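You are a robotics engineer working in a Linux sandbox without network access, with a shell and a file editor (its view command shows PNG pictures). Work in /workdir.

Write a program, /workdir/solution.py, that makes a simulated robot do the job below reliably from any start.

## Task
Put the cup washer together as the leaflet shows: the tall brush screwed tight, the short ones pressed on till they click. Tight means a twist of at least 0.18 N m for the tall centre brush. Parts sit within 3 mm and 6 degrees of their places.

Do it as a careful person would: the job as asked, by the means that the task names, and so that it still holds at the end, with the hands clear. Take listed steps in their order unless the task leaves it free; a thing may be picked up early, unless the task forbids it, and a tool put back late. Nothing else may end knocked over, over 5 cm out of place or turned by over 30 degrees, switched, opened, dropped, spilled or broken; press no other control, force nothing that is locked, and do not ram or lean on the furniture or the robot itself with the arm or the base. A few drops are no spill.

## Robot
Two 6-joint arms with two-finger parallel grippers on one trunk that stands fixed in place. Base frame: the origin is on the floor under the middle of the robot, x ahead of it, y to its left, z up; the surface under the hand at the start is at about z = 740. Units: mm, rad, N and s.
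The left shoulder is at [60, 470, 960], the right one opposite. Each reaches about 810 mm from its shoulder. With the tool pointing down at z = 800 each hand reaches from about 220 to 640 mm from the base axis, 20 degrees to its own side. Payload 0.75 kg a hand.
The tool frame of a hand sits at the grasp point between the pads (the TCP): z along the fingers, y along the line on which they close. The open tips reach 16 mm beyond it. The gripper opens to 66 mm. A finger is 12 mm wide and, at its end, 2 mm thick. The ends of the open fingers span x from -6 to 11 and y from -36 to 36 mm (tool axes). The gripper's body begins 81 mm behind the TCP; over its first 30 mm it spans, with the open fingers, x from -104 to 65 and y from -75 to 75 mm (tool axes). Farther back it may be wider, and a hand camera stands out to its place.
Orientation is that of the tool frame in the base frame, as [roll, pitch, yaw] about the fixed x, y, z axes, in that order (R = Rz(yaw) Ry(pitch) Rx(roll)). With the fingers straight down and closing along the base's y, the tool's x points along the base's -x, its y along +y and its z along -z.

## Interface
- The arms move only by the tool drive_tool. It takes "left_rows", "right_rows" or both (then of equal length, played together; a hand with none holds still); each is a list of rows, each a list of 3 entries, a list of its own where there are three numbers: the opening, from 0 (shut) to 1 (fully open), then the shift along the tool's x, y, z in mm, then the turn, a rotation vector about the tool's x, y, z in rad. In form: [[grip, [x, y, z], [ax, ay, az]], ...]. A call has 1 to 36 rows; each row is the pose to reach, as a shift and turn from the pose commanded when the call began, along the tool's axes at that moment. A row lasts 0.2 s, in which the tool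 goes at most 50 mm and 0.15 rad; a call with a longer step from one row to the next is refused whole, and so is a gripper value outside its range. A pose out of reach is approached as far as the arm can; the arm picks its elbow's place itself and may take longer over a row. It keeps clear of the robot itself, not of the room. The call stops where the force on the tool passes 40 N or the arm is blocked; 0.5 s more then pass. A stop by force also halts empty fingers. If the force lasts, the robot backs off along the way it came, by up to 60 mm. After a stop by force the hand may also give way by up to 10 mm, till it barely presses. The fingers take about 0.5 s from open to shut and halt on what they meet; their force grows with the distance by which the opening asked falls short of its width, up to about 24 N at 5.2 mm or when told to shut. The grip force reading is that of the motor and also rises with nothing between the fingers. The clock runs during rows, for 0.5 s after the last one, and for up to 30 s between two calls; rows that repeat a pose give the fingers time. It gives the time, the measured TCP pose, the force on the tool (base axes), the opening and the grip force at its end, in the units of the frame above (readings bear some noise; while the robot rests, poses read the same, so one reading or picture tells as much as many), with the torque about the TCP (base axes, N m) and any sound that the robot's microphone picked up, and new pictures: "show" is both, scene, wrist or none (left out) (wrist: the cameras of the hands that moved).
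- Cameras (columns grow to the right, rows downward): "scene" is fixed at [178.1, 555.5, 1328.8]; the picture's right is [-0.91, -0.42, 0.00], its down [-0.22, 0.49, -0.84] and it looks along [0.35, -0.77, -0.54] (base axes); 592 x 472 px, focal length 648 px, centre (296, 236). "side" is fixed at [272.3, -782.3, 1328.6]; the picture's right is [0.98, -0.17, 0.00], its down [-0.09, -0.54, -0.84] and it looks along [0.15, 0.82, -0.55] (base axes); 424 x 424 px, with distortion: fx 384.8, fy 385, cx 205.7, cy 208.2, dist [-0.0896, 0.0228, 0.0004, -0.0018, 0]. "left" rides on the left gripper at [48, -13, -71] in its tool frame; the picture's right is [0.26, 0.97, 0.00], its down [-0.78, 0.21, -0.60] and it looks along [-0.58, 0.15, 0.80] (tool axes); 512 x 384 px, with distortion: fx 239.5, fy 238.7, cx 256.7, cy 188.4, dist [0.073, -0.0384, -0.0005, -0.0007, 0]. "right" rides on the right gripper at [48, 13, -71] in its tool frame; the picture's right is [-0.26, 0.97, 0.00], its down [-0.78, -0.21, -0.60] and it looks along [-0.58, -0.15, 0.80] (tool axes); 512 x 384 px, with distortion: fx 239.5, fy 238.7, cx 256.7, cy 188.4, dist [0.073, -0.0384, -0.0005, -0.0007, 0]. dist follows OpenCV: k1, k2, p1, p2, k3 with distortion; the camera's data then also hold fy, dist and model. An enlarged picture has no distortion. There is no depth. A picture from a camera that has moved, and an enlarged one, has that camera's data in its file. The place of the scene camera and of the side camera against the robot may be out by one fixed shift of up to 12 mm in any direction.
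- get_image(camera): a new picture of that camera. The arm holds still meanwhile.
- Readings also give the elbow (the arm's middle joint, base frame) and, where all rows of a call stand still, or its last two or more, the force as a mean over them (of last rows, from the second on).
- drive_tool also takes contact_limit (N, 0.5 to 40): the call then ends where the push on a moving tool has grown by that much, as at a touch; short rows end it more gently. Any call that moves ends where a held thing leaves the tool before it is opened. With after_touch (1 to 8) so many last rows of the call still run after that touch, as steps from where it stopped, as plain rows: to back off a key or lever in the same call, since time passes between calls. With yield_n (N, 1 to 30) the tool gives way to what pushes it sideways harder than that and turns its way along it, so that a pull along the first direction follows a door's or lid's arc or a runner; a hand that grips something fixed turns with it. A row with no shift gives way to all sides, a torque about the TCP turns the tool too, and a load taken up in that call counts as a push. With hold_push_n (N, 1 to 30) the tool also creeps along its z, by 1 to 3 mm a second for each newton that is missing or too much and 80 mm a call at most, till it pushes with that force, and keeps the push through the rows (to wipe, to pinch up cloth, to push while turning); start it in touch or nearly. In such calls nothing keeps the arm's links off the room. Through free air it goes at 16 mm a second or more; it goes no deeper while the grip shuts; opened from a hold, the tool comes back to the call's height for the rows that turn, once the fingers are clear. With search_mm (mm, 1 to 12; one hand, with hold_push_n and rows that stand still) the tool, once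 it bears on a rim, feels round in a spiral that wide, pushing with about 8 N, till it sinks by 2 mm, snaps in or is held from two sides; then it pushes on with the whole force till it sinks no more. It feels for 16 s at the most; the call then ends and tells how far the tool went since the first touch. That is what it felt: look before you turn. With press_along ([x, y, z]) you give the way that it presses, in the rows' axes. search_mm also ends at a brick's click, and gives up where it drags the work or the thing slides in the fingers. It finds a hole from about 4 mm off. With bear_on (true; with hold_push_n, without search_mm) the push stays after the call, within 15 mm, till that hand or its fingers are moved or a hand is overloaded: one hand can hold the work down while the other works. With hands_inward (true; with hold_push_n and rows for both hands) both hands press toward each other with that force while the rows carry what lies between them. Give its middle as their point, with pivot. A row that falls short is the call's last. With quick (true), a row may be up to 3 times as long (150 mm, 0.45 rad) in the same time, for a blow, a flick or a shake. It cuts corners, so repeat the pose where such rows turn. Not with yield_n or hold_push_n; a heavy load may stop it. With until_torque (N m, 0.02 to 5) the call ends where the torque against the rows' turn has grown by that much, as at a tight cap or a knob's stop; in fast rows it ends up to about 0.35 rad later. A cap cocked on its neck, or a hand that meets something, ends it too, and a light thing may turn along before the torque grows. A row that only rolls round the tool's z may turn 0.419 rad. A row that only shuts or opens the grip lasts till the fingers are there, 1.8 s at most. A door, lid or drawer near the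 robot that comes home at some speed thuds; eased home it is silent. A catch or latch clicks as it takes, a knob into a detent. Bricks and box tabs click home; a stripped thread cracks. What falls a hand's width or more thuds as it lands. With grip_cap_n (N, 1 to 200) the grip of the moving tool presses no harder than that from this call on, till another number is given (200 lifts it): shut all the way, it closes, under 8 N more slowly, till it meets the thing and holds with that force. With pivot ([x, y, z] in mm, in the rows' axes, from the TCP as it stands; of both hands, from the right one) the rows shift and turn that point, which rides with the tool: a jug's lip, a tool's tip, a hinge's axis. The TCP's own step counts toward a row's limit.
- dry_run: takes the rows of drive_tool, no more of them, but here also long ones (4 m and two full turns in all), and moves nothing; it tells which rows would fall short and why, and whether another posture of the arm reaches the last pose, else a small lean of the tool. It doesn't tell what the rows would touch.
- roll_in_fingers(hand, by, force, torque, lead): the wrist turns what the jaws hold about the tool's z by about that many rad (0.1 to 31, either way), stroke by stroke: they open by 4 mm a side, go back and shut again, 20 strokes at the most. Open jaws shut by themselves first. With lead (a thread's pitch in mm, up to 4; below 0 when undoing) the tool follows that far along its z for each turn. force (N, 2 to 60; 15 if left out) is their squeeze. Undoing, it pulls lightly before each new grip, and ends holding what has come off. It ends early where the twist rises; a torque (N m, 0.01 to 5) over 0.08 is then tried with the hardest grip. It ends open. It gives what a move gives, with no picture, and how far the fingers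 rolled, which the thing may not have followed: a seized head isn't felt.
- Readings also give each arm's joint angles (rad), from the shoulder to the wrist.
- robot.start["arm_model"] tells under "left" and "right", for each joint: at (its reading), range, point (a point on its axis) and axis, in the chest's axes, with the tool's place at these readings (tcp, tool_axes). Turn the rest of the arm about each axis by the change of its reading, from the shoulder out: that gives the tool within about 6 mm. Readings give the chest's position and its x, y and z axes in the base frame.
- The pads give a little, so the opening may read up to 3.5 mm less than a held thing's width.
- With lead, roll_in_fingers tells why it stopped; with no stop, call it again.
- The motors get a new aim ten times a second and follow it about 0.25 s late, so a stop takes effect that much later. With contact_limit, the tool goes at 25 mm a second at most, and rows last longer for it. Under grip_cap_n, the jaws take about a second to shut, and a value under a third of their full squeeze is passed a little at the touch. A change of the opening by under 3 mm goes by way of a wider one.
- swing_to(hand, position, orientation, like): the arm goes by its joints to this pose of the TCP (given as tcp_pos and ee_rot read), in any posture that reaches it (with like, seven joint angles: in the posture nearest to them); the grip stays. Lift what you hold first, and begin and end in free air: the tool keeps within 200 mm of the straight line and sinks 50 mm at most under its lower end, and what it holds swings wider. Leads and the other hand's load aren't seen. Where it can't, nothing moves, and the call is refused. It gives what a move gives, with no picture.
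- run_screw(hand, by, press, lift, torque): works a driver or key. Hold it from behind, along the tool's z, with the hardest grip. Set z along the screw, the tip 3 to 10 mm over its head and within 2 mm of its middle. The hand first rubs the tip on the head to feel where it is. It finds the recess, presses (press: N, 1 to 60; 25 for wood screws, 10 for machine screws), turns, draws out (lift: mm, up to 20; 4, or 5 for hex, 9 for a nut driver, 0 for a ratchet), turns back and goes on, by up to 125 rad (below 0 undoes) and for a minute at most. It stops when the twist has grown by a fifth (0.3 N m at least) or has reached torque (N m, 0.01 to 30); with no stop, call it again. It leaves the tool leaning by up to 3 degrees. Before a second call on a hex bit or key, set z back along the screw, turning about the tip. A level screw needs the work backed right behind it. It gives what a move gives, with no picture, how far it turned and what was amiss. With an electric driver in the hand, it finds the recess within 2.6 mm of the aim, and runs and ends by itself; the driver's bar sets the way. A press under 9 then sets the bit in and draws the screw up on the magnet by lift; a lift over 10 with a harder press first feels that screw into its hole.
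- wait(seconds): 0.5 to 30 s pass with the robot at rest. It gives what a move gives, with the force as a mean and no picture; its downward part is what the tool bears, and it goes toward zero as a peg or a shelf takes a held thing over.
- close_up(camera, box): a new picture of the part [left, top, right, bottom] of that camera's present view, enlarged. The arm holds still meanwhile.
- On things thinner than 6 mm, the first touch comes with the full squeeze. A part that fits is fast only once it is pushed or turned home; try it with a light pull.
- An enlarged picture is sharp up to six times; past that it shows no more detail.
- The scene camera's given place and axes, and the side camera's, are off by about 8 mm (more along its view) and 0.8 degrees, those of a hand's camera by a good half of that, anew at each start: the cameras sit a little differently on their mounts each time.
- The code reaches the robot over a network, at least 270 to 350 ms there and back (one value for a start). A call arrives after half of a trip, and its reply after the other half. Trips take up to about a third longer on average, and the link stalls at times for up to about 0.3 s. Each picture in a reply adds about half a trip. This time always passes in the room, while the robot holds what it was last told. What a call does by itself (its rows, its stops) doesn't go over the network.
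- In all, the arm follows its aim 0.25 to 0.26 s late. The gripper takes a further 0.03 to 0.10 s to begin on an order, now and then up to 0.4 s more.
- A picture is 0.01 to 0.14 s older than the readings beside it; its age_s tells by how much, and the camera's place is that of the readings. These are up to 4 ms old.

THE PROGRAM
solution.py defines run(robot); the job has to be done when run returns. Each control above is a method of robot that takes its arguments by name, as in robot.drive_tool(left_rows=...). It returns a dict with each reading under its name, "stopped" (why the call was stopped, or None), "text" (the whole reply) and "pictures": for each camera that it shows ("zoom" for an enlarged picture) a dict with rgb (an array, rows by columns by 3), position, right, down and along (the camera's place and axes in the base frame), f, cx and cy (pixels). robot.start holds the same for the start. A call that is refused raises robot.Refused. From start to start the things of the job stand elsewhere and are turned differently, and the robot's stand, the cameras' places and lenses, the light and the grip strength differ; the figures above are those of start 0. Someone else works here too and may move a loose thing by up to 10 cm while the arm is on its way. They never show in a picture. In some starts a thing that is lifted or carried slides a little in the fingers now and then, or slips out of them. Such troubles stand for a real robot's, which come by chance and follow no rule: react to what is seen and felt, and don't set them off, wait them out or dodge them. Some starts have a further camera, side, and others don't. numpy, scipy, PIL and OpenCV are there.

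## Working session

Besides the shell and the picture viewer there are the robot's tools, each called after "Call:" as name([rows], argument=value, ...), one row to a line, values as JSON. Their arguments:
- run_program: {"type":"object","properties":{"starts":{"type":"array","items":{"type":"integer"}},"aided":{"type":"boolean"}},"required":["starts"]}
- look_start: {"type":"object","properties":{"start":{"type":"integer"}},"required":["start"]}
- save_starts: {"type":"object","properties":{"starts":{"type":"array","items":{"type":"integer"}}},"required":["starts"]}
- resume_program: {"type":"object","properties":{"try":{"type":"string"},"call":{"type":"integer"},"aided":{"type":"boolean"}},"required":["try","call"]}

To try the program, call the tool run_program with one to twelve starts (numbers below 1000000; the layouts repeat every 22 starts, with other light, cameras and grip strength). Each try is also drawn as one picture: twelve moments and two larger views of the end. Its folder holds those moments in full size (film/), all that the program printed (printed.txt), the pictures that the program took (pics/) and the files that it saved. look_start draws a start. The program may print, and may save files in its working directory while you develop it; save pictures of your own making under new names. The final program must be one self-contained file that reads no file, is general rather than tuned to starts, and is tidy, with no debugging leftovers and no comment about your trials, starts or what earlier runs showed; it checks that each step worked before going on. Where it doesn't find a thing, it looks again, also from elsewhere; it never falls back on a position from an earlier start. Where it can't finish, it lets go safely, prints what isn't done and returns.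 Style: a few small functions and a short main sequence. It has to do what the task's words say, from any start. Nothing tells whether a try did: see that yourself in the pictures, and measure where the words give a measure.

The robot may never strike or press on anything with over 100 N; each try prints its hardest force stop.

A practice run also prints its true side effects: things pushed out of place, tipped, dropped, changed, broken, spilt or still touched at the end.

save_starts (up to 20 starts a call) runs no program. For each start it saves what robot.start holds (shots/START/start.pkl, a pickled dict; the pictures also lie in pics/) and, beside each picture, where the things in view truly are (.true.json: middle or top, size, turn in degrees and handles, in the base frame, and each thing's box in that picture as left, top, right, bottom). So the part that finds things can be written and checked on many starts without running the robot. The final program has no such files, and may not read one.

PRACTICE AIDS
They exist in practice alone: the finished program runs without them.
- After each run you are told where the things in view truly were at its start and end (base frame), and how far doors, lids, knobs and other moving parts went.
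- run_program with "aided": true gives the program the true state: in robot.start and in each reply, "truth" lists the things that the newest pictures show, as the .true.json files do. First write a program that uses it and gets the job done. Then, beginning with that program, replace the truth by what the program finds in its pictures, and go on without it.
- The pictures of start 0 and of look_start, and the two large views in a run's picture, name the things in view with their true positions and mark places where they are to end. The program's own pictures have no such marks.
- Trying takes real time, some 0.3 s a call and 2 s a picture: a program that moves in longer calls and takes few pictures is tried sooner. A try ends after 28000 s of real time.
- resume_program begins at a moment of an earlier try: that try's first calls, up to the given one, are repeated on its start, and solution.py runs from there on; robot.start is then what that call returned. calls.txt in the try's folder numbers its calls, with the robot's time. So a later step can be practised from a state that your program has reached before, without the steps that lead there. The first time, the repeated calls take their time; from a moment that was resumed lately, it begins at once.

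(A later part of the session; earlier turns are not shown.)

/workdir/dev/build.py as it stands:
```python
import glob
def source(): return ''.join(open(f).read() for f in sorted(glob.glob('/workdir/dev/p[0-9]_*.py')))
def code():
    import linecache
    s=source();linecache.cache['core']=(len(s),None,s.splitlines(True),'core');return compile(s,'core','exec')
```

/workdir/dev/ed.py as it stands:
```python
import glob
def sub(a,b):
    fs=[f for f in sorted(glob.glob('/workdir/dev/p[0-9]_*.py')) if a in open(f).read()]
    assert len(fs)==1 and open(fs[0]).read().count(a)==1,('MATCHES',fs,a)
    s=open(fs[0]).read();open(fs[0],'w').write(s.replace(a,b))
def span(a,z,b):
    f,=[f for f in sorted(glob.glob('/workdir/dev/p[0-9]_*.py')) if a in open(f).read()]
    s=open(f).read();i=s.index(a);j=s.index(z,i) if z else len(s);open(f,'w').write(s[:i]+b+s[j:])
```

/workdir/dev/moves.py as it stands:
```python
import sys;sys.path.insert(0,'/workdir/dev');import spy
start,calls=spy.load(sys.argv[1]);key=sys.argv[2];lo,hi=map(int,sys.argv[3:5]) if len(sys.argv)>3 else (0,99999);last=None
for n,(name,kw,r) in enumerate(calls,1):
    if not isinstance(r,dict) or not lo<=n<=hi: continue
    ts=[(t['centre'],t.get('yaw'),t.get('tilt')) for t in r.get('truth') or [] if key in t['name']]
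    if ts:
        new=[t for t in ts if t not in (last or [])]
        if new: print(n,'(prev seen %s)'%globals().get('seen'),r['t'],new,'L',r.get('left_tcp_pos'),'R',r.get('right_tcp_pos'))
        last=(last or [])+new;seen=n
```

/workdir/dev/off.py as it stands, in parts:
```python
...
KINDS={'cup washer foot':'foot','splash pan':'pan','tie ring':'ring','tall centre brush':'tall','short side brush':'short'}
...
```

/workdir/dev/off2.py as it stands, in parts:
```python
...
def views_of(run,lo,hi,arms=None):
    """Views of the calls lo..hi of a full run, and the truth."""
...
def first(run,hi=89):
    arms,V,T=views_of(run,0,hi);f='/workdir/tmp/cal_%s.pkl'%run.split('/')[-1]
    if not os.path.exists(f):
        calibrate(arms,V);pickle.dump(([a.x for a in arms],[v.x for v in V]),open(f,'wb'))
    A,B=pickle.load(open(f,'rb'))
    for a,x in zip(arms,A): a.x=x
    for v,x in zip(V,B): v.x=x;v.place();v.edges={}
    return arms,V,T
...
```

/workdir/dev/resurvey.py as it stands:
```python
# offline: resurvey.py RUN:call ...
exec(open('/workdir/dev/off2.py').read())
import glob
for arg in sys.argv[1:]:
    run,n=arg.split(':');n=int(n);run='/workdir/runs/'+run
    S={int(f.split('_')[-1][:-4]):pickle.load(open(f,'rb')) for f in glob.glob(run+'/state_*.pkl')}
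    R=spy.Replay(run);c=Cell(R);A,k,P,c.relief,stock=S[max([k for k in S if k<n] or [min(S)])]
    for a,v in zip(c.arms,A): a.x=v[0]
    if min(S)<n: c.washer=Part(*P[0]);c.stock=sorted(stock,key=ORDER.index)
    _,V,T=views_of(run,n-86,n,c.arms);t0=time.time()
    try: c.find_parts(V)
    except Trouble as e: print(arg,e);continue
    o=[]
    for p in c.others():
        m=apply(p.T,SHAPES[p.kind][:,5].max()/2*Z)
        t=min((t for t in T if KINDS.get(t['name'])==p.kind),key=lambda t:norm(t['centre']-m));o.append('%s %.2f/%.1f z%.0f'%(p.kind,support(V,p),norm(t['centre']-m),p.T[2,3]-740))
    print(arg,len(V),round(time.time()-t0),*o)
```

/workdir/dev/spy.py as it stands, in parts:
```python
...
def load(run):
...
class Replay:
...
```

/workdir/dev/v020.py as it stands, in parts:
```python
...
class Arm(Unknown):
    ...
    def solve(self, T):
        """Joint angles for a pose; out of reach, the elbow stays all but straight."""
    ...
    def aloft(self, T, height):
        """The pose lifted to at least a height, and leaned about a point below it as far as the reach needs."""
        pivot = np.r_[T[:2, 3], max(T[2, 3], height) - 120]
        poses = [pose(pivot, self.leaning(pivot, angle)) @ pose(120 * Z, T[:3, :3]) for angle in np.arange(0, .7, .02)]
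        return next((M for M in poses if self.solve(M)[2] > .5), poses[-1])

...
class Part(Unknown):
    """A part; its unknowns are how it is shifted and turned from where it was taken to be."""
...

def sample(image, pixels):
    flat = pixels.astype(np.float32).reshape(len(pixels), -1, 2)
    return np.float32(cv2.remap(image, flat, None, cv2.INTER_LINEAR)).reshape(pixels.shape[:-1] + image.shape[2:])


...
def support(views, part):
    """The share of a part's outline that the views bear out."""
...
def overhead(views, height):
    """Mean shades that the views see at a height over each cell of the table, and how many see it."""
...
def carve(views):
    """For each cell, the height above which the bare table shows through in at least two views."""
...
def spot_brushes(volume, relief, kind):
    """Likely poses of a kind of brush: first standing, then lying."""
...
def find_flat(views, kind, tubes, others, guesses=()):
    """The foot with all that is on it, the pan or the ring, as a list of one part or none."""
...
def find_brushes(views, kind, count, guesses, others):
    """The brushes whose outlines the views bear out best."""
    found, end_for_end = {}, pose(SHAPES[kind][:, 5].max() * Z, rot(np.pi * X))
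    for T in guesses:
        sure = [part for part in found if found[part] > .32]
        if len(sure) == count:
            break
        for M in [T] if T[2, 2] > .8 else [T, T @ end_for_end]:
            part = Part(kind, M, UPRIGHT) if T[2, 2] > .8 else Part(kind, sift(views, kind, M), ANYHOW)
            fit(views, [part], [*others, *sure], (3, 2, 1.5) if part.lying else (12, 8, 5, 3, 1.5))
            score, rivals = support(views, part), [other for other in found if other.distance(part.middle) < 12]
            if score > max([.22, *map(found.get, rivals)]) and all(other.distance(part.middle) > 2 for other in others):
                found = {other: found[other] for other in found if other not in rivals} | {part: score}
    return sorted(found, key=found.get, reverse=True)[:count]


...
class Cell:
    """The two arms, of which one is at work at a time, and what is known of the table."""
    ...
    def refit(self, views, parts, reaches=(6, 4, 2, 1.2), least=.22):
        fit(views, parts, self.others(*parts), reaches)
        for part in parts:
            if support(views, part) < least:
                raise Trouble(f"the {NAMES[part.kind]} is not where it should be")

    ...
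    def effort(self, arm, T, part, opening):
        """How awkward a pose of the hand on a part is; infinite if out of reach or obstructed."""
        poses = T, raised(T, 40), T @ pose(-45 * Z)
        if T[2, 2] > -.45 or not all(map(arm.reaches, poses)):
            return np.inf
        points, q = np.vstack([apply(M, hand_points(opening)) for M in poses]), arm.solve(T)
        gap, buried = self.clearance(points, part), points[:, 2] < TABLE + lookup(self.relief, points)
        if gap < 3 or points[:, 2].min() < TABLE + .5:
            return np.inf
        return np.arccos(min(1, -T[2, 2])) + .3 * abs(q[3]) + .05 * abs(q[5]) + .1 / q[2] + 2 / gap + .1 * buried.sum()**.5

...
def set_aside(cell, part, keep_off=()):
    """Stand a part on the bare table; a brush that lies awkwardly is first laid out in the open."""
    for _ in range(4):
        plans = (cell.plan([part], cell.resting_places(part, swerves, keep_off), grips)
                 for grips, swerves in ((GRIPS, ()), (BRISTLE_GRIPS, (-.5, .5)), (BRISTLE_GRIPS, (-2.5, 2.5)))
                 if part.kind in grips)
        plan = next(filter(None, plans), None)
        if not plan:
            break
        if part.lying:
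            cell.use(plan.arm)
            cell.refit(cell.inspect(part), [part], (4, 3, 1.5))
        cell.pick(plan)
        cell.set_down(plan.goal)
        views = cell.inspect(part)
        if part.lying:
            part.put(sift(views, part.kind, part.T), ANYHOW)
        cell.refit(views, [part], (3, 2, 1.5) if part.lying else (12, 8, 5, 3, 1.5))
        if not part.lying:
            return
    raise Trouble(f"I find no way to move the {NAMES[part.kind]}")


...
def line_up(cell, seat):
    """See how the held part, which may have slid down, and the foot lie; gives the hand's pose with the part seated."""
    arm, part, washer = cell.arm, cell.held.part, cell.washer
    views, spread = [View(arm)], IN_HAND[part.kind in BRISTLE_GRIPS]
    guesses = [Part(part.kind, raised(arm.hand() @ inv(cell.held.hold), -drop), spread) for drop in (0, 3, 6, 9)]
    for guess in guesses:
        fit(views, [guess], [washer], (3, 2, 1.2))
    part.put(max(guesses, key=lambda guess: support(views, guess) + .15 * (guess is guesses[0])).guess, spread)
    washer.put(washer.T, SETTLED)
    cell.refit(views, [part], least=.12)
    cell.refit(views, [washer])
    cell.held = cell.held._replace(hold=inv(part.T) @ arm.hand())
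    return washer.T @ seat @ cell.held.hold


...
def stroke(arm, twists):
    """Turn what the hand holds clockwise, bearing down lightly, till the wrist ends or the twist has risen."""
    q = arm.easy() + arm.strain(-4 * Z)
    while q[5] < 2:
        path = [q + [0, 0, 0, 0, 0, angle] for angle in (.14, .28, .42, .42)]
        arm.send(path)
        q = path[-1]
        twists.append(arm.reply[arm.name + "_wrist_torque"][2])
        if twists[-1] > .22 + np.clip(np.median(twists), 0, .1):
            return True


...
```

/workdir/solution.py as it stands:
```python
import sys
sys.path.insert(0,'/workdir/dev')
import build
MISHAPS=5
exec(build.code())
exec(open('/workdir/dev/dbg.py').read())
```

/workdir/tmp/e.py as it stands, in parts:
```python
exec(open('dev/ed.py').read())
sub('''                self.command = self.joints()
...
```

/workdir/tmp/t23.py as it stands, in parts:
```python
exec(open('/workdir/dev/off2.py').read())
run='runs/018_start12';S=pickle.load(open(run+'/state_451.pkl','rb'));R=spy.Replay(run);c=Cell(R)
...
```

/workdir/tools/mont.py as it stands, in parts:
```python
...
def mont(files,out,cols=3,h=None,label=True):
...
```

```bash
cd /workdir && export OMP_NUM_THREADS=1 OPENBLAS_NUM_THREADS=1 && python - <<'E'
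import sys;sys.path.insert(0,'dev');import spy
s,c=spy.load('runs/020_start29')
print(s['arm_model']['right']['range'])
for n in range(683,700):
    r=c[n-1][2];print(n,c[n-1][0],r['right_tcp_pos'],r['right_joint angles'],r['right_width'],r['right_force'])
E
grep -v "feel\|stroke" runs/020_start16/out.txt | sed -n '2,20p' | cut -c1-150; grep "ring" runs/020_start16/out.txt | tail -22 | cut -c1-150; python dev/moves.py runs/020_start16 ring 130 720 | cut -c1-150
```

```text
[[-3.05433, 3.05433], [-1.81514, 1.22173], [0.0, 0.0], [0.03491, 3.10669], [-3.05433, 3.05433], [-1.8326, 2.19911], [-3.05433, 3.05433]]
683 drive_tool [275.3, -218.1, 857.7] [0.689, 0.75, 0.0, 1.461, 0.311, 1.925, 0.248] 11.7 [-1.2, -1.4, 6.7]
684 drive_tool [275.3, -218.0, 857.6] [0.689, 0.75, 0.0, 1.461, 0.311, 1.925, 0.248] 11.7 [3.3, 2.0, 9.0]
685 drive_tool [275.5, -217.8, 857.5] [0.689, 0.75, 0.0, 1.461, 0.311, 1.925, 0.248] 11.7 [1.0, -0.2, 8.4]
686 drive_tool [275.5, -217.7, 857.5] [0.689, 0.75, 0.0, 1.461, 0.311, 1.925, 0.246] 11.7 [1.0, 0.9, 0.0]
687 drive_tool [275.6, -217.7, 857.6] [0.689, 0.75, 0.0, 1.461, 0.311, 1.925, 0.244] 23.7 [1.4, 1.6, -1.6]
688 drive_tool [310.4, -204.1, 881.2] [0.668, 0.819, 0.0, 1.236, 0.312, 2.084, 0.272] 23.7 [-4.8, -3.6, -2.3]
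689 drive_tool [309.2, -206.0, 933.7] [0.67, 0.724, 0.0, 1.22, 0.326, 2.185, 0.307] 23.7 [-1.2, -0.2, -7.4]
690 drive_tool [309.5, -205.8, 934.3] [0.668, 0.724, 0.0, 1.218, 0.326, 2.185, 0.307] 23.7 [-0.8, 0.0, -6.2]
691 drive_tool [309.6, -205.8, 935.4] [0.668, 0.723, 0.0, 1.216, 0.328, 2.189, 0.307] 35.6 [-2.1, -2.0, -5.7]
692 drive_tool [309.9, -205.2, 936.0] [0.668, 0.723, 0.0, 1.213, 0.33, 2.189, 0.305] 35.6 [-8.7, -6.6, -3.6]
693 drive_tool [310.0, -204.4, 940.6] [0.668, 0.71, 0.0, 1.213, 0.333, 2.189, 0.311] 35.6 [6.9, 5.2, -3.9]
694 drive_tool [309.7, -204.4, 949.3] [0.668, 0.688, 0.0, 1.213, 0.335, 2.192, 0.314] 35.6 [-1.3, -0.9, -7.1]
695 drive_tool [309.3, -203.1, 960.9] [0.668, 0.658, 0.0, 1.211, 0.344, 2.192, 0.321] 35.6 [7.8, 6.3, -3.6]
696 drive_tool [362.7, -359.3, 1019.6] [0.248, 0.096, 0.0, 1.632, 0.171, 1.74, 0.115] 35.6 [13.1, 3.7, 3.3]
697 drive_tool [350.4, -490.0, 1061.5] [-0.098, -0.346, 0.0, 1.932, 0.044, 1.372, -0.038] 35.6 [3.6, 0.4, 1.6]
698 drive_tool [350.1, -490.4, 1061.5] [-0.099, -0.346, 0.0, 1.932, 0.044, 1.372, -0.042] 35.6 [2.3, 1.0, -0.6]
699 swing_to [350.1, -490.4, 1061.5] [-0.101, -0.346, 0.0, 1.932, 0.044, 1.372, -0.042] 35.6 [2.2, 0.7, -0.1]
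#91 t=228   found foot [543.   26.4 758.7] tilt 0.1 err [-4.   0.4 -0.3] truetilt 0 sup 0.48
#91 t=228   found pan [ 441.4 -162.   748.9] tilt 0.2 err [-4.6 -0.  -0.1] truetilt 0 sup 0.38
#91 t=228   found ring [353.3  35.3 745.9] tilt 0.0 err [-4.7  0.3 -0.1] truetilt 0 sup 0.48
#91 t=228   found tall [455.8 161.1 821.6] tilt 0.1 err [-4.2  1.1  0.6] truetilt 0 sup 0.45
#91 t=228   found short [529.9 161.1 806. ] tilt 0.1 err [-4.1  1.1 -0. ] truetilt 0 sup 0.42
#91 t=228   found short [381.6 203.8 797.1] tilt 0.1 err [-4.4  0.8 -0.9] truetilt 0 sup 0.36
#91 t=228   found short [283.1 209.9 797.2] tilt 0.1 err [-4.9  0.9 -0.8] truetilt 0 sup 0.33
#91 t=228   found short [600.5 200.8 798.8] tilt 0.1 err [-4.5  0.8  0.8] truetilt 0 sup 0.32
      [-1.5  0.4 -0.4  4.3  1.2 -0.6 -0.4  0.5  0.4 -0.3] [ 0.5  1.  -1.7] [ 0.  -0.2 -0.2]
      [ 1.7  0.4 -0.1 -4.5  0.6 -2.2 -0.2  0.7 -0.7 -0.9] [ 2.1  0.7 12.3] [-0.   0.4  0.2]
#91 t=228 GRASP ring right eff 0.46 [353. -19. 758.] -> [ 602. -290.  758.] tilt 0.00 0.00
#96 t=273   refit 1 ring [352.5  35.2 746.5] tilt 0.1 err [-5.5  0.2  0.5] truetilt 0 sup 0.61 x [-0.6  0.5  0.6] [ 0.  -0.   0.2]
#98 t=275   refit 1 ring [352.3  35.1 746.6] tilt 0.0 err [-5.7  0.1  0.6] truetilt 0 sup 0.56 x [-0.3  0.1  0.1] [-0.  0.  0.]
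#104 t=287   width 5.3 32.7 off [-0.6  0.5 -0.6 -0.1 -0.1 -0.1]
#134 t=360   refit 3 ring [ 642.9 -326.4  744.3] tilt 0.0 err [-3.1 -0.4 -1.7] truetilt 0 sup 0.65 x [-1.6  2.9 -1.7] [0.  0.  1.7]
#134 t=360 GRASP foot right eff 1.79 [540.  24. 777.] -> [348.  28. 777.] tilt 0.60 0.60
#139 t=373   refit 1 foot [541.5  27.4 758.4] tilt 0.2 err [-5.5  1.4 -0.6] truetilt 0 sup 0.54 x [-1.5  1.1 -0.3] [0.1 0.1 0.2]
#141 t=375   refit 1 foot [541.3  26.8 758.7] tilt 0.3 err [-5.7  0.8 -0.3] truetilt 0 sup 0.51 x [-0.2 -0.6  0.3] [ 0.1  0.1 -0.1]
#148 t=388   width 7.3 33.2 off [-2.7 -0.5 -1.  -0.3 -0.3 -0.1]
#91 t=228   found ring [353.3  35.3 745.9] tilt 0.0 err [-4.7  0.3 -0.1] truetilt 0 sup 0.48
#91 t=228 GRASP ring right eff 0.46 [353. -19. 758.] -> [ 602. -290.  758.] tilt 0.00 0.00
#96 t=273   refit 1 ring [352.5  35.2 746.5] tilt 0.1 err [-5.5  0.2  0.5] truetilt 0 sup 0.61 x [-0.6  0.5  0.6] [ 0.  -0.   0.2]
#98 t=275   refit 1 ring [352.3  35.1 746.6] tilt 0.0 err [-5.7  0.1  0.6] truetilt 0 sup 0.56 x [-0.3  0.1  0.1] [-0.  0.  0.]
#134 t=360   refit 3 ring [ 642.9 -326.4  744.3] tilt 0.0 err [-3.1 -0.4 -1.7] truetilt 0 sup 0.65 x [-1.6  2.9 -1.7] [0.  0.  1.7]
#533 t=1201 STEP ring real 1320
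Mishap: I find no way to bring the tie ring to its place
#622 t=1432   found ring [ 642.2 -326.9  745.7] tilt 0.1 err [-3.8 -0.9 -0.3] truetilt 0 sup 0.37
#622 t=1432 GRASP ring right eff 0.78 [ 603. -290.  758.] -> [387.  -5. 874.] tilt 0.00 0.00
#628 t=1481   refit 1 ring [ 642.3 -328.9  745.7] tilt 0.1 err [25.3  4.1 -0.3] truetilt 0 sup 0.10 x [-0.1 -2.   0. ] [-0. -0. -0.]
Mishap: the tie ring is not where it should be
#724 t=1727   found ring [ 612.4 -333.4  745.6] tilt 0.1 err [-4.6 -0.4 -0.4] truetilt 0 sup 0.34
#724 t=1727 GRASP ring right eff 0.95 [ 573. -297.  758.] -> [387.  -5. 874.] tilt 0.00 0.00
#730 t=1775   refit 1 ring [ 612.6 -332.9  744.2] tilt 0.2 err [-4.4  0.1 -1.8] truetilt 0 sup 0.65 x [ 0.2  0.5 -1.4] [ 0.   0.1 -0. ]
#732 t=1778   refit 1 ring [ 613.3 -332.8  743.8] tilt 0.2 err [-3.7  0.2 -2.2] truetilt 0 sup 0.72 x [ 0.7  0.  -0.4] [0.  0.  0.2]
#744 t=1806   refit 1 ring [351.2  33.2 905.3] tilt 0.2 err [-3.8 -0.8  1.3] truetilt 1 sup 0.60 x [0.1 1.8 0.5] [-0. -0. -0.]
#747 t=1812   refit 1 ring [350.9  34.2 894.3] tilt 0.6 err [-4.1 -1.8  1.3] truetilt 0 sup 0.65 x [0.1 0.  0.3] [-0.1  0.3  0.2]
#768 t=1857   refit 3 ring [350.1  33.5 863. ] tilt 0.1 err [-5.9 -1.5  1. ] truetilt 0 sup 0.71 x [-0.1  0.3  1.1] [ 0.  -0.   0.9]
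130 (prev seen None) 353.1 [([646.0, -326.0, 746.0], -178.0, 0)] L [360.3, 490.8, 1060.9] R [558.7, -344.3, 960.6]
627 (prev seen 626) 1481.4 [([617.0, -333.0, 746.0], -178.0, 0)] L [362.9, 483.4, 1063.0] R [604.1, -289.9, 805.4]
```

```bash
cd /workdir && grep -h "found short" runs/020_start*/out.txt | awk '{print $NF}' | sort | uniq -c | tr '\n' ';'; echo; grep "found short" runs/020_start17/out.txt runs/020_start4/out.txt | cut -c1-150; export OMP_NUM_THREADS=1 OPENBLAS_NUM_THREADS=1; python - <<'E'
import sys,cv2,pickle,numpy as np;sys.path.insert(0,'tools');from mont import mont
a=cv2.resize(cv2.imread('runs/020_start17/fit_0493_0.jpg'),(690,510))
relief=pickle.load(open('runs/020_start16/state_533.pkl','rb'))[3]
im=cv2.applyColorMap(np.uint8(relief*1.4),cv2.COLORMAP_JET);im[relief==0]=0
mont([a,cv2.resize(im[::-1,::-1],None,fx=3,fy=3,interpolation=0)],'tmp/m.png',2)
E
```

```text
      4 0.20;      1 0.27;      2 0.31;      1 0.32;      2 0.33;      1 0.35;      2 0.36;      1 0.37;      2 0.38;      2 0.40;      4 0.41;      5 0.42;      5 0.43;      5 0.44;      4 0.45;      7 0.46;      3 0.47;      5 0.48;      6 0.49;      4 0.50;      5 0.51;      1 0.52;      2 0.54;
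runs/020_start17/out.txt:#91 t=226   found short [539.5 169.1 799.2] tilt 0.3 err [1.5 2.1 1.2] truetilt 0 sup 0.52
runs/020_start17/out.txt:#91 t=226   found short [319.  210.8 806.5] tilt 0.8 err [1.  0.8 0.5] truetilt 0 sup 0.50
runs/020_start17/out.txt:#91 t=226   found short [387.1 211.  807.1] tilt 0.3 err [1.1 1.  1.1] truetilt 0 sup 0.47
runs/020_start17/out.txt:#91 t=226   found short [595.6 185.5 808.9] tilt 0.1 err [-2.4 -3.5  2.9] truetilt 0 sup 0.27
runs/020_start17/out.txt:#585 t=1336   found short [599.2 191.2 807. ] tilt 0.1 err [1.2 2.2 1. ] truetilt 0 sup 0.46
runs/020_start4/out.txt:#91 t=228   found short [539.6 141.  806.3] tilt 0.1 err [-3.4  5.   0.3] truetilt 0 sup 0.49
runs/020_start4/out.txt:#91 t=228   found short [313.9 162.5 806.9] tilt 0.3 err [-4.1  2.5  0.9] truetilt 0 sup 0.46
runs/020_start4/out.txt:#91 t=228   found short [515.5 214.  799.1] tilt 0.1 err [-4.5  4.   1.1] truetilt 0 sup 0.43
runs/020_start4/out.txt:#91 t=228   found short [376.3 203.9 798.8] tilt 0.1 err [-4.7  2.9  0.8] truetilt 0 sup 0.36
runs/020_start4/out.txt:#231 t=598   found short [539.6 141.  806.3] tilt 0.1 err [-3.4  5.   0.3] truetilt 0 sup 0.20
runs/020_start4/out.txt:#231 t=598   found short [313.9 162.5 806.9] tilt 0.3 err [-4.1  2.5  0.9] truetilt 0 sup 0.20
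runs/020_start4/out.txt:#231 t=598   found short [515.5 214.  799.1] tilt 0.1 err [-4.5  4.   1.1] truetilt 0 sup 0.20
runs/020_start4/out.txt:#231 t=598   found short [376.3 203.9 798.8] tilt 0.1 err [-4.7  2.9  0.8] truetilt 0 sup 0.20
runs/020_start4/out.txt:#322 t=859   found short [539.4 140.8 806.3] tilt 0.2 err [-3.6  4.8  0.3] truetilt 0 sup 0.45
runs/020_start4/out.txt:#322 t=859   found short [314.  162.5 806.7] tilt 0.1 err [-4.   2.5  0.7] truetilt 0 sup 0.43
runs/020_start4/out.txt:#322 t=859   found short [515.2 214.  798.9] tilt 0.1 err [-4.8  4.   0.9] truetilt 0 sup 0.42
runs/020_start4/out.txt:#322 t=859   found short [376.3 203.8 798.9] tilt 0.0 err [-4.7  2.8  0.9] truetilt 0 sup 0.37
```

View /workdir/tmp/m.png

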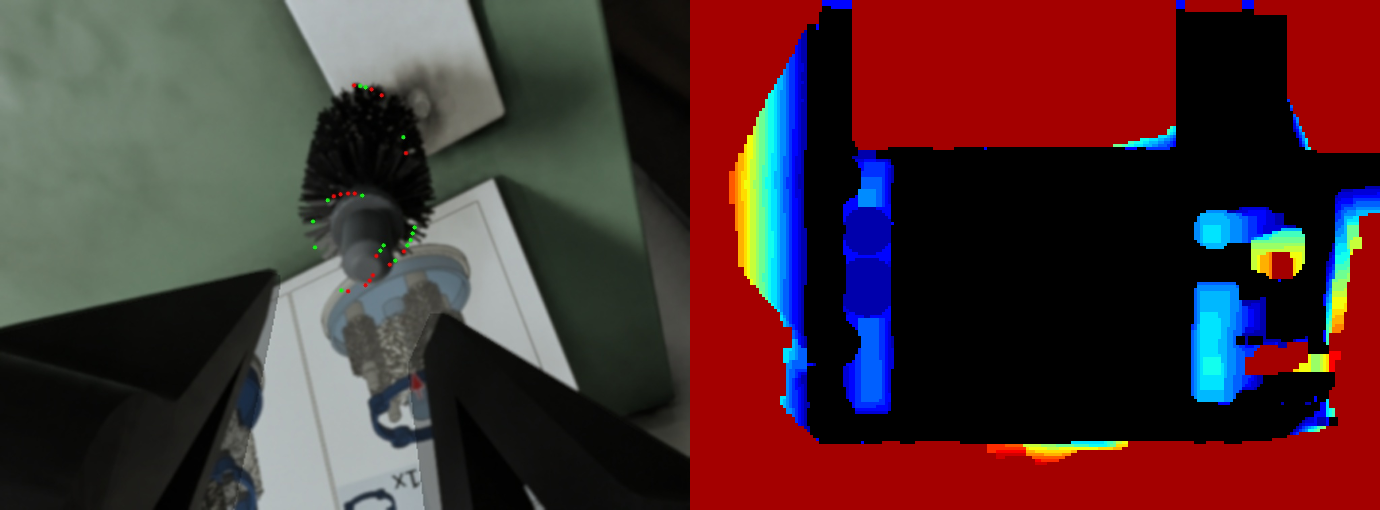

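```bash
cd /workdir && export OMP_NUM_THREADS=1 OPENBLAS_NUM_THREADS=1 && python - <<'E'
exec(open('dev/ed.py').read())
sub("if self.solve(M)[2] > .5), poses[-1])","if (q := self.solve(M))[2] > .5 and q[4] < 2.08), poses[-1])")
sub("points[:, 2].min() < TABLE + .5:","points[:, 2].min() < min(TABLE, part.T[2, 3]) + .5:")
sub("if twists[-1] > .22 + np.clip(np.median(twists), 0, .1):","if sum(twists[-3:]) / 3 > .2 + np.clip(np.median(twists), 0, .07):")
E
for r in runs/020_start* runs/018_start*; do grep -A5 "GRASP tall" $r/out.txt | grep width | head -1 | awk '{printf "%s/%s ", $4, $5}'; done; echo
cat > tmp/t24.py <<'E'
exec(open('/workdir/dev/off2.py').read())
import glob
for arg in sys.argv[1:]:
    run,n=arg.split(':');n=int(n);run='/workdir/runs/'+run
    S={int(f.split('_')[-1][:-4]):pickle.load(open(f,'rb')) for f in glob.glob(run+'/state_*.pkl')}
    R=spy.Replay(run);c=Cell(R);A=S[min(S)][0]
    for a,v in zip(c.arms,A): a.x=v[0]
    if n<100: _,V,T=first(run,n)
    else: _,V,T=views_of(run,n-86,n,c.arms)
    volume, relief = np.stack([overhead(V, height)[0] for height in LAYERS], 1), carve(V)
    found=[]
    for k in ('foot','pan','ring'): found+=find_flat(V,k,SHAPES[k],found)
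    found+=find_brushes(V,'tall',1,spot_brushes(volume,relief,'tall'),found)
    print(arg)
    for G in list(spot_brushes(volume,relief,'short'))[:9]:
        p=Part('short',G,UPRIGHT);t=min((t for t in T if KINDS.get(t['name'])==p.kind),key=lambda t:norm(t['centre']-p.middle));o=[p.middle-t['centre']]
        if norm(o[0])<40:
          for _ in range(3):
            p.put(p.T,UPRIGHT);fit(V,[p],found,(12,8,5,3,1.5));o+=[(p.middle-t['centre']).round(1),round(support(V,p),2)]
        print(t['centre'],*o)
E
python tmp/t24.py 020_start17:91 > tmp/o1 & python tmp/t24.py 020_start4:231 018_start9:269 > tmp/o2; wait; cat tmp/o1 tmp/o2
```

```text
26.2/31.1 26.2/32.9 26.6/33.6 26.7/26.6 26.3/33.8 26.4/27.6 26.5/28.5 26.3/31.9 26.2/33.0 26.3/28.7 26.3/33.1 26.4/32.8 26.3/23.7 25.9/30.9 26.0/32.9 26.4/28.5 26.0/30.9 26.3/24.1 26.3/33.2 26.4/22.9 26.6/32.3 26.4/32.0 26.2/29.0 26.5/20.6 
020_start17:91
[318.0, 210.0, 806.0] [ 6. -2. -4.] [0.9 0.5 0.7] 0.46 [0.9 0.5 0.7] 0.46 [0.9 0.5 0.7] 0.46
[386.0, 210.0, 806.0] [ 2. -2. -4.] [0.9 1.1 0.8] 0.44 [0.9 1.1 0.8] 0.44 [0.9 1.1 0.8] 0.44
[598.0, 189.0, 806.0] [-2. 19. -4.] [ 2.4 13.2 -3.4] 0.15 [1.3 2.5 1.2] 0.46 [1.3 2.4 1.4] 0.46
[538.0, 167.0, 798.0] [ 6. -3.  4.] [1.4 2.  0.5] 0.51 [1.5 2.  0.5] 0.51 [1.5 2.  0.5] 0.51
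[598.0, 189.0, 806.0] [ -2. -13.  -4.] [-3.2 -5.   3.2] 0.24 [1.3 2.4 1.4] 0.46 [1.3 2.4 1.4] 0.46
[318.0, 210.0, 806.0] [-2. 30. -4.] [ -0.6  28.3 -10. ] 0.11 [  1.3  23.2 -12.8] 0.15 [ -0.3  20.9 -11.9] 0.16
[598.0, 189.0, 806.0] [78. 67. -4.]
[538.0, 167.0, 798.0] [ 2. 29.  4.] [ 4.2 19.7 -3.7] 0.19 [ 4.9  7.9 -3.1] 0.28 [1.5 2.  0.5] 0.51
[386.0, 210.0, 806.0] [ 2. 42. -4.]
020_start4:231
[318.0, 160.0, 806.0] [-2. -4. -4.] [-4.   2.5  0.7] 0.43 [-4.   2.5  0.9] 0.44 [-4.   2.6  0.8] 0.44
[543.0, 136.0, 806.0] [-3.  4. -4.] [-3.6  4.9  0.6] 0.47 [-3.6  4.9  0.6] 0.46 [-3.6  4.9  0.6] 0.47
[381.0, 201.0, 798.0] [-1. -1.  4.] [-4.7  3.   1.3] 0.35 [-4.7  3.   1.3] 0.35 [-4.7  3.   1.3] 0.35
[520.0, 210.0, 798.0] [ 4. -6.  4.] [-2.5 -8.3  0.6] 0.16 [-4.6  3.9  1. ] 0.41 [-4.5  4.5  0.9] 0.41
[520.0, 210.0, 798.0] [144.  50.   4.]
[543.0, 136.0, 806.0] [109.  72.  -4.]
[318.0, 160.0, 806.0] [-6. 28. -4.] [-5.3 20.5 -7.8] 0.17 [-4.  11.8 -7.2] 0.26 [-4.   4.1 -1.2] 0.35
[520.0, 210.0, 798.0] [36.  2.  4.] [34.7  2.3  3.1] 0.08 [33.   1.3  2.7] 0.09 [32.1  1.   0.9] 0.09
[520.0, 210.0, 798.0] [40. 38.  4.]
018_start9:269
[401.0, 180.0, 806.0] [-1. -8. -4.] [ 1.7 -2.7 -0.3] 0.39 [ 1.7 -2.7 -0.3] 0.39 [ 1.7 -2.7 -0.3] 0.39
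[292.0, 200.0, 798.0] [ 8. -8.  4.] [ 1.3 -1.4 -0.3] 0.34 [ 1.2 -1.4 -0.7] 0.32 [ 1.2 -1.4 -0.7] 0.32
[589.0, 81.0, 798.0] [-5. -5.  4.] [ 0.4 -5.4 -0.7] 0.4 [ 0.4 -5.4 -0.7] 0.4 [ 0.4 -5.4 -0.7] 0.4
[713.0, 179.0, 798.0] [-13.  -3.   4.] [-1.8 -8.2  0.3] 0.24 [ 1.5 -6.2 -0.9] 0.28 [ 1.5 -6.2 -0.9] 0.28
[292.0, 200.0, 798.0] [ 0. 24.  4.] [-0.1 19.8 -2.7] 0.12 [ 0.1 12.7 -4.8] 0.2 [ 0.1  5.3 -2.7] 0.23
[292.0, 200.0, 798.0] [  8. -40.   4.]
[401.0, 180.0, 806.0] [-1. 24. -4.] [  4.   21.5 -10. ] 0.12 [  6.2  18.5 -10.8] 0.15 [  5.5  13.8 -10. ] 0.17
[713.0, 179.0, 798.0] [-29.  25.   4.] [-29.2  26.8   7.6] 0.06 [-29.3  28.5   9.2] 0.07 [-28.6  33.3  12.2] 0.08
[713.0, 179.0, 798.0] [-5. 93.  4.]
```

```bash
cd /workdir && export OMP_NUM_THREADS=1 OPENBLAS_NUM_THREADS=1 && python - <<'E'
exec(open('dev/ed.py').read())
sub("[*others, *sure], (3, 2, 1.5) if part.lying else (12, 8, 5, 3, 1.5))","[*others, *sure], NARROW if part.lying else WIDE)")
sub("cell.refit(views, [part], (3, 2, 1.5) if part.lying else (12, 8, 5, 3, 1.5))","cell.refit(views, [part], NARROW if part.lying else WIDE)")
sub("[washer], (3, 2, 1.2))","[washer], NARROW)")
sub('''def sample(image''','''# How far (mm) edges are sought in the successive rounds of a fit.
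WIDE, NARROW = (12, 8, 5) * 3 + (3, 1.5), (3, 2, 1.4)


def sample(image''')
s=open('dev/resurvey.py').read().replace("_,V,T=views_of(run,n-86,n,c.arms);","_,V,T=first(run,n) if n<100 else views_of(run,n-86,n,c.arms);");open('dev/resurvey.py','w').write(s)
E
(python dev/resurvey.py 020_start17:91 020_start16:91 020_start31:91 020_start29:787 018_start11:91 & python dev/resurvey.py 020_start4:231 018_start9:269 018_start12:771 018_start6:421; wait)
```

```text
020_start4:231 32 27 foot 0.50/5.1 z0 pan 0.39/3.3 z-0 ring 0.47/4.7 z-1 tall 0.58/5.7 z9 short 0.46/6.1 z9 short 0.44/4.8 z9 short 0.41/6.4 z1 short 0.35/5.8 z1
018_start9:269 32 78 foot 0.51/4.7 z0 pan 0.38/4.0 z-0 ring 0.41/5.0 z-1 tall 0.56/4.2 z8 short 0.44/5.3 z-1 short 0.39/3.2 z8 short 0.33/1.9 z-0 short 0.30/6.5 z-1
018_start12:771 32 92 foot 0.39/4.5 z-0 ring 0.41/3.1 z-0 short 0.43/3.9 z8 short 0.41/4.3 z8 short 0.40/4.0 z8 short 0.36/4.5 z37
018_start6:421 32 65 foot 0.33/6.0 z-0 ring 0.45/5.3 z-0 tall 0.66/5.8 z20 short 0.49/6.3 z8 short 0.46/6.5 z7 short 0.42/6.9 z8 short 0.35/6.8 z-1
020_start17:91 32 28 foot 0.57/2.8 z1 pan 0.50/3.3 z-0 ring 0.48/1.9 z-0 tall 0.64/2.2 z9 short 0.52/2.5 z0 short 0.46/3.1 z9 short 0.46/1.3 z9 short 0.44/1.7 z9
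020_start16:91 32 27 foot 0.48/4.0 z0 pan 0.38/4.6 z-0 ring 0.48/4.7 z-0 tall 0.45/4.4 z8 short 0.42/4.2 z8 short 0.36/4.6 z-1 short 0.33/5.0 z-1 short 0.33/4.8 z1
020_start31:91 32 26 foot 0.59/4.6 z0 pan 0.48/4.4 z-0 ring 0.51/3.0 z-0 tall 0.59/4.3 z8 short 0.51/4.9 z-0 short 0.46/3.1 z8 short 0.42/6.6 z0 short 0.39/2.1 z-0
020_start29:787 32 126 foot 0.45/7.7 z0 ring 0.43/9.8 z0 short 0.29/9.1 z0
018_start11:91 32 43 foot 0.53/4.5 z1 pan 0.34/4.4 z-0 ring 0.44/4.2 z0 tall 0.47/3.9 z9 short 0.43/3.5 z10 short 0.42/3.9 z9 short 0.39/4.1 z10 short 0.33/3.8 z1
```

View /workdir/runs/020_start16/film.png

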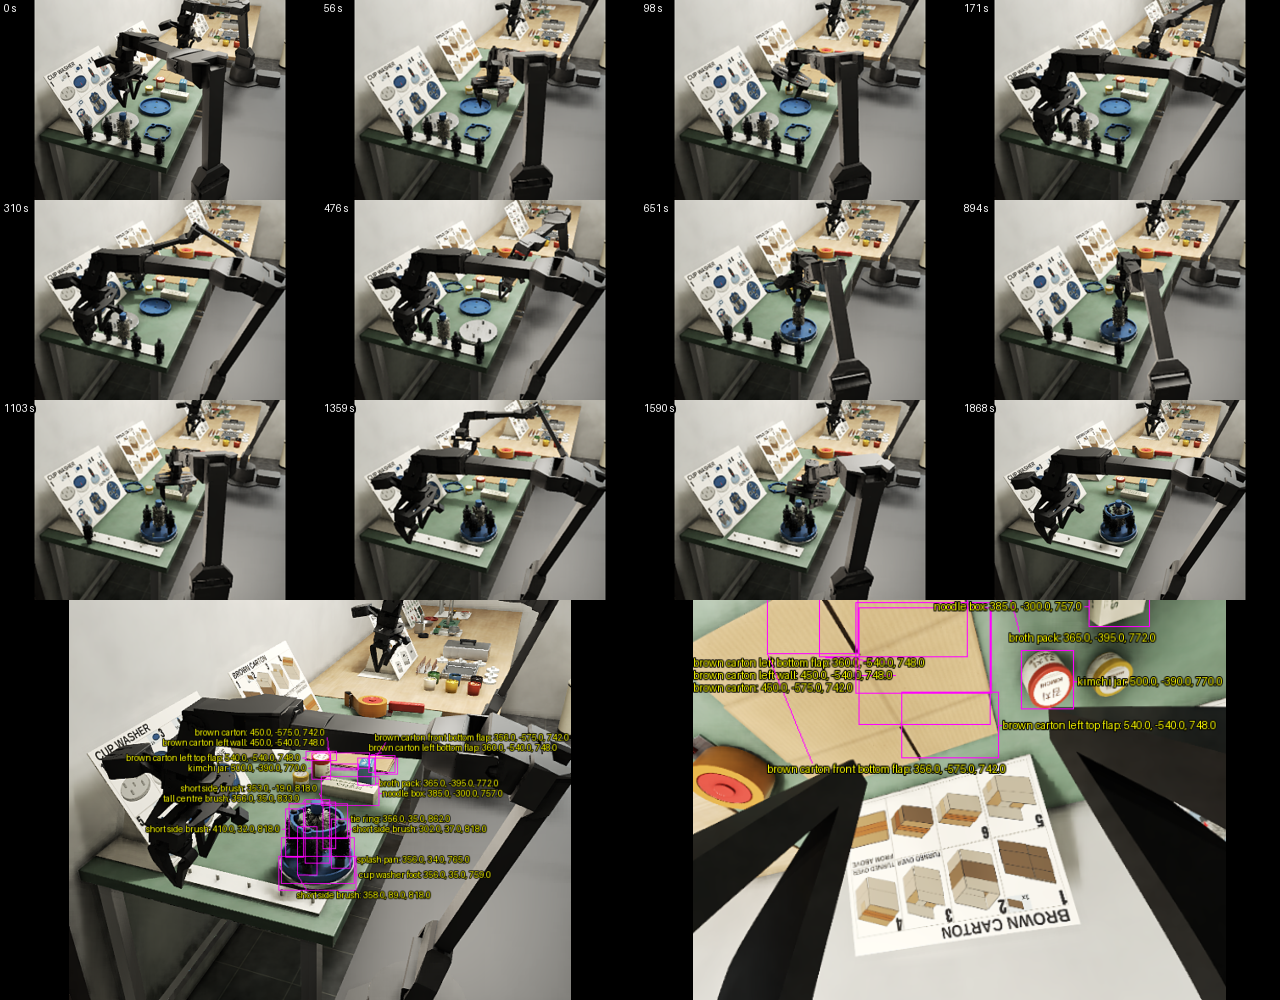

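```bash
cd /workdir && python -c "
import sys;sys.path.insert(0,'dev');import build;s=build.source();open('dev/v021.py','w').write(s);open('solution.py','w').write(s)" && python -c "import solution;print(solution.run)" && wc -l solution.py && grep -n "open(\|truth\|pickle" solution.py
```

```text
<function run at 0x7f6b0ade4cc0>
1215 solution.py
```

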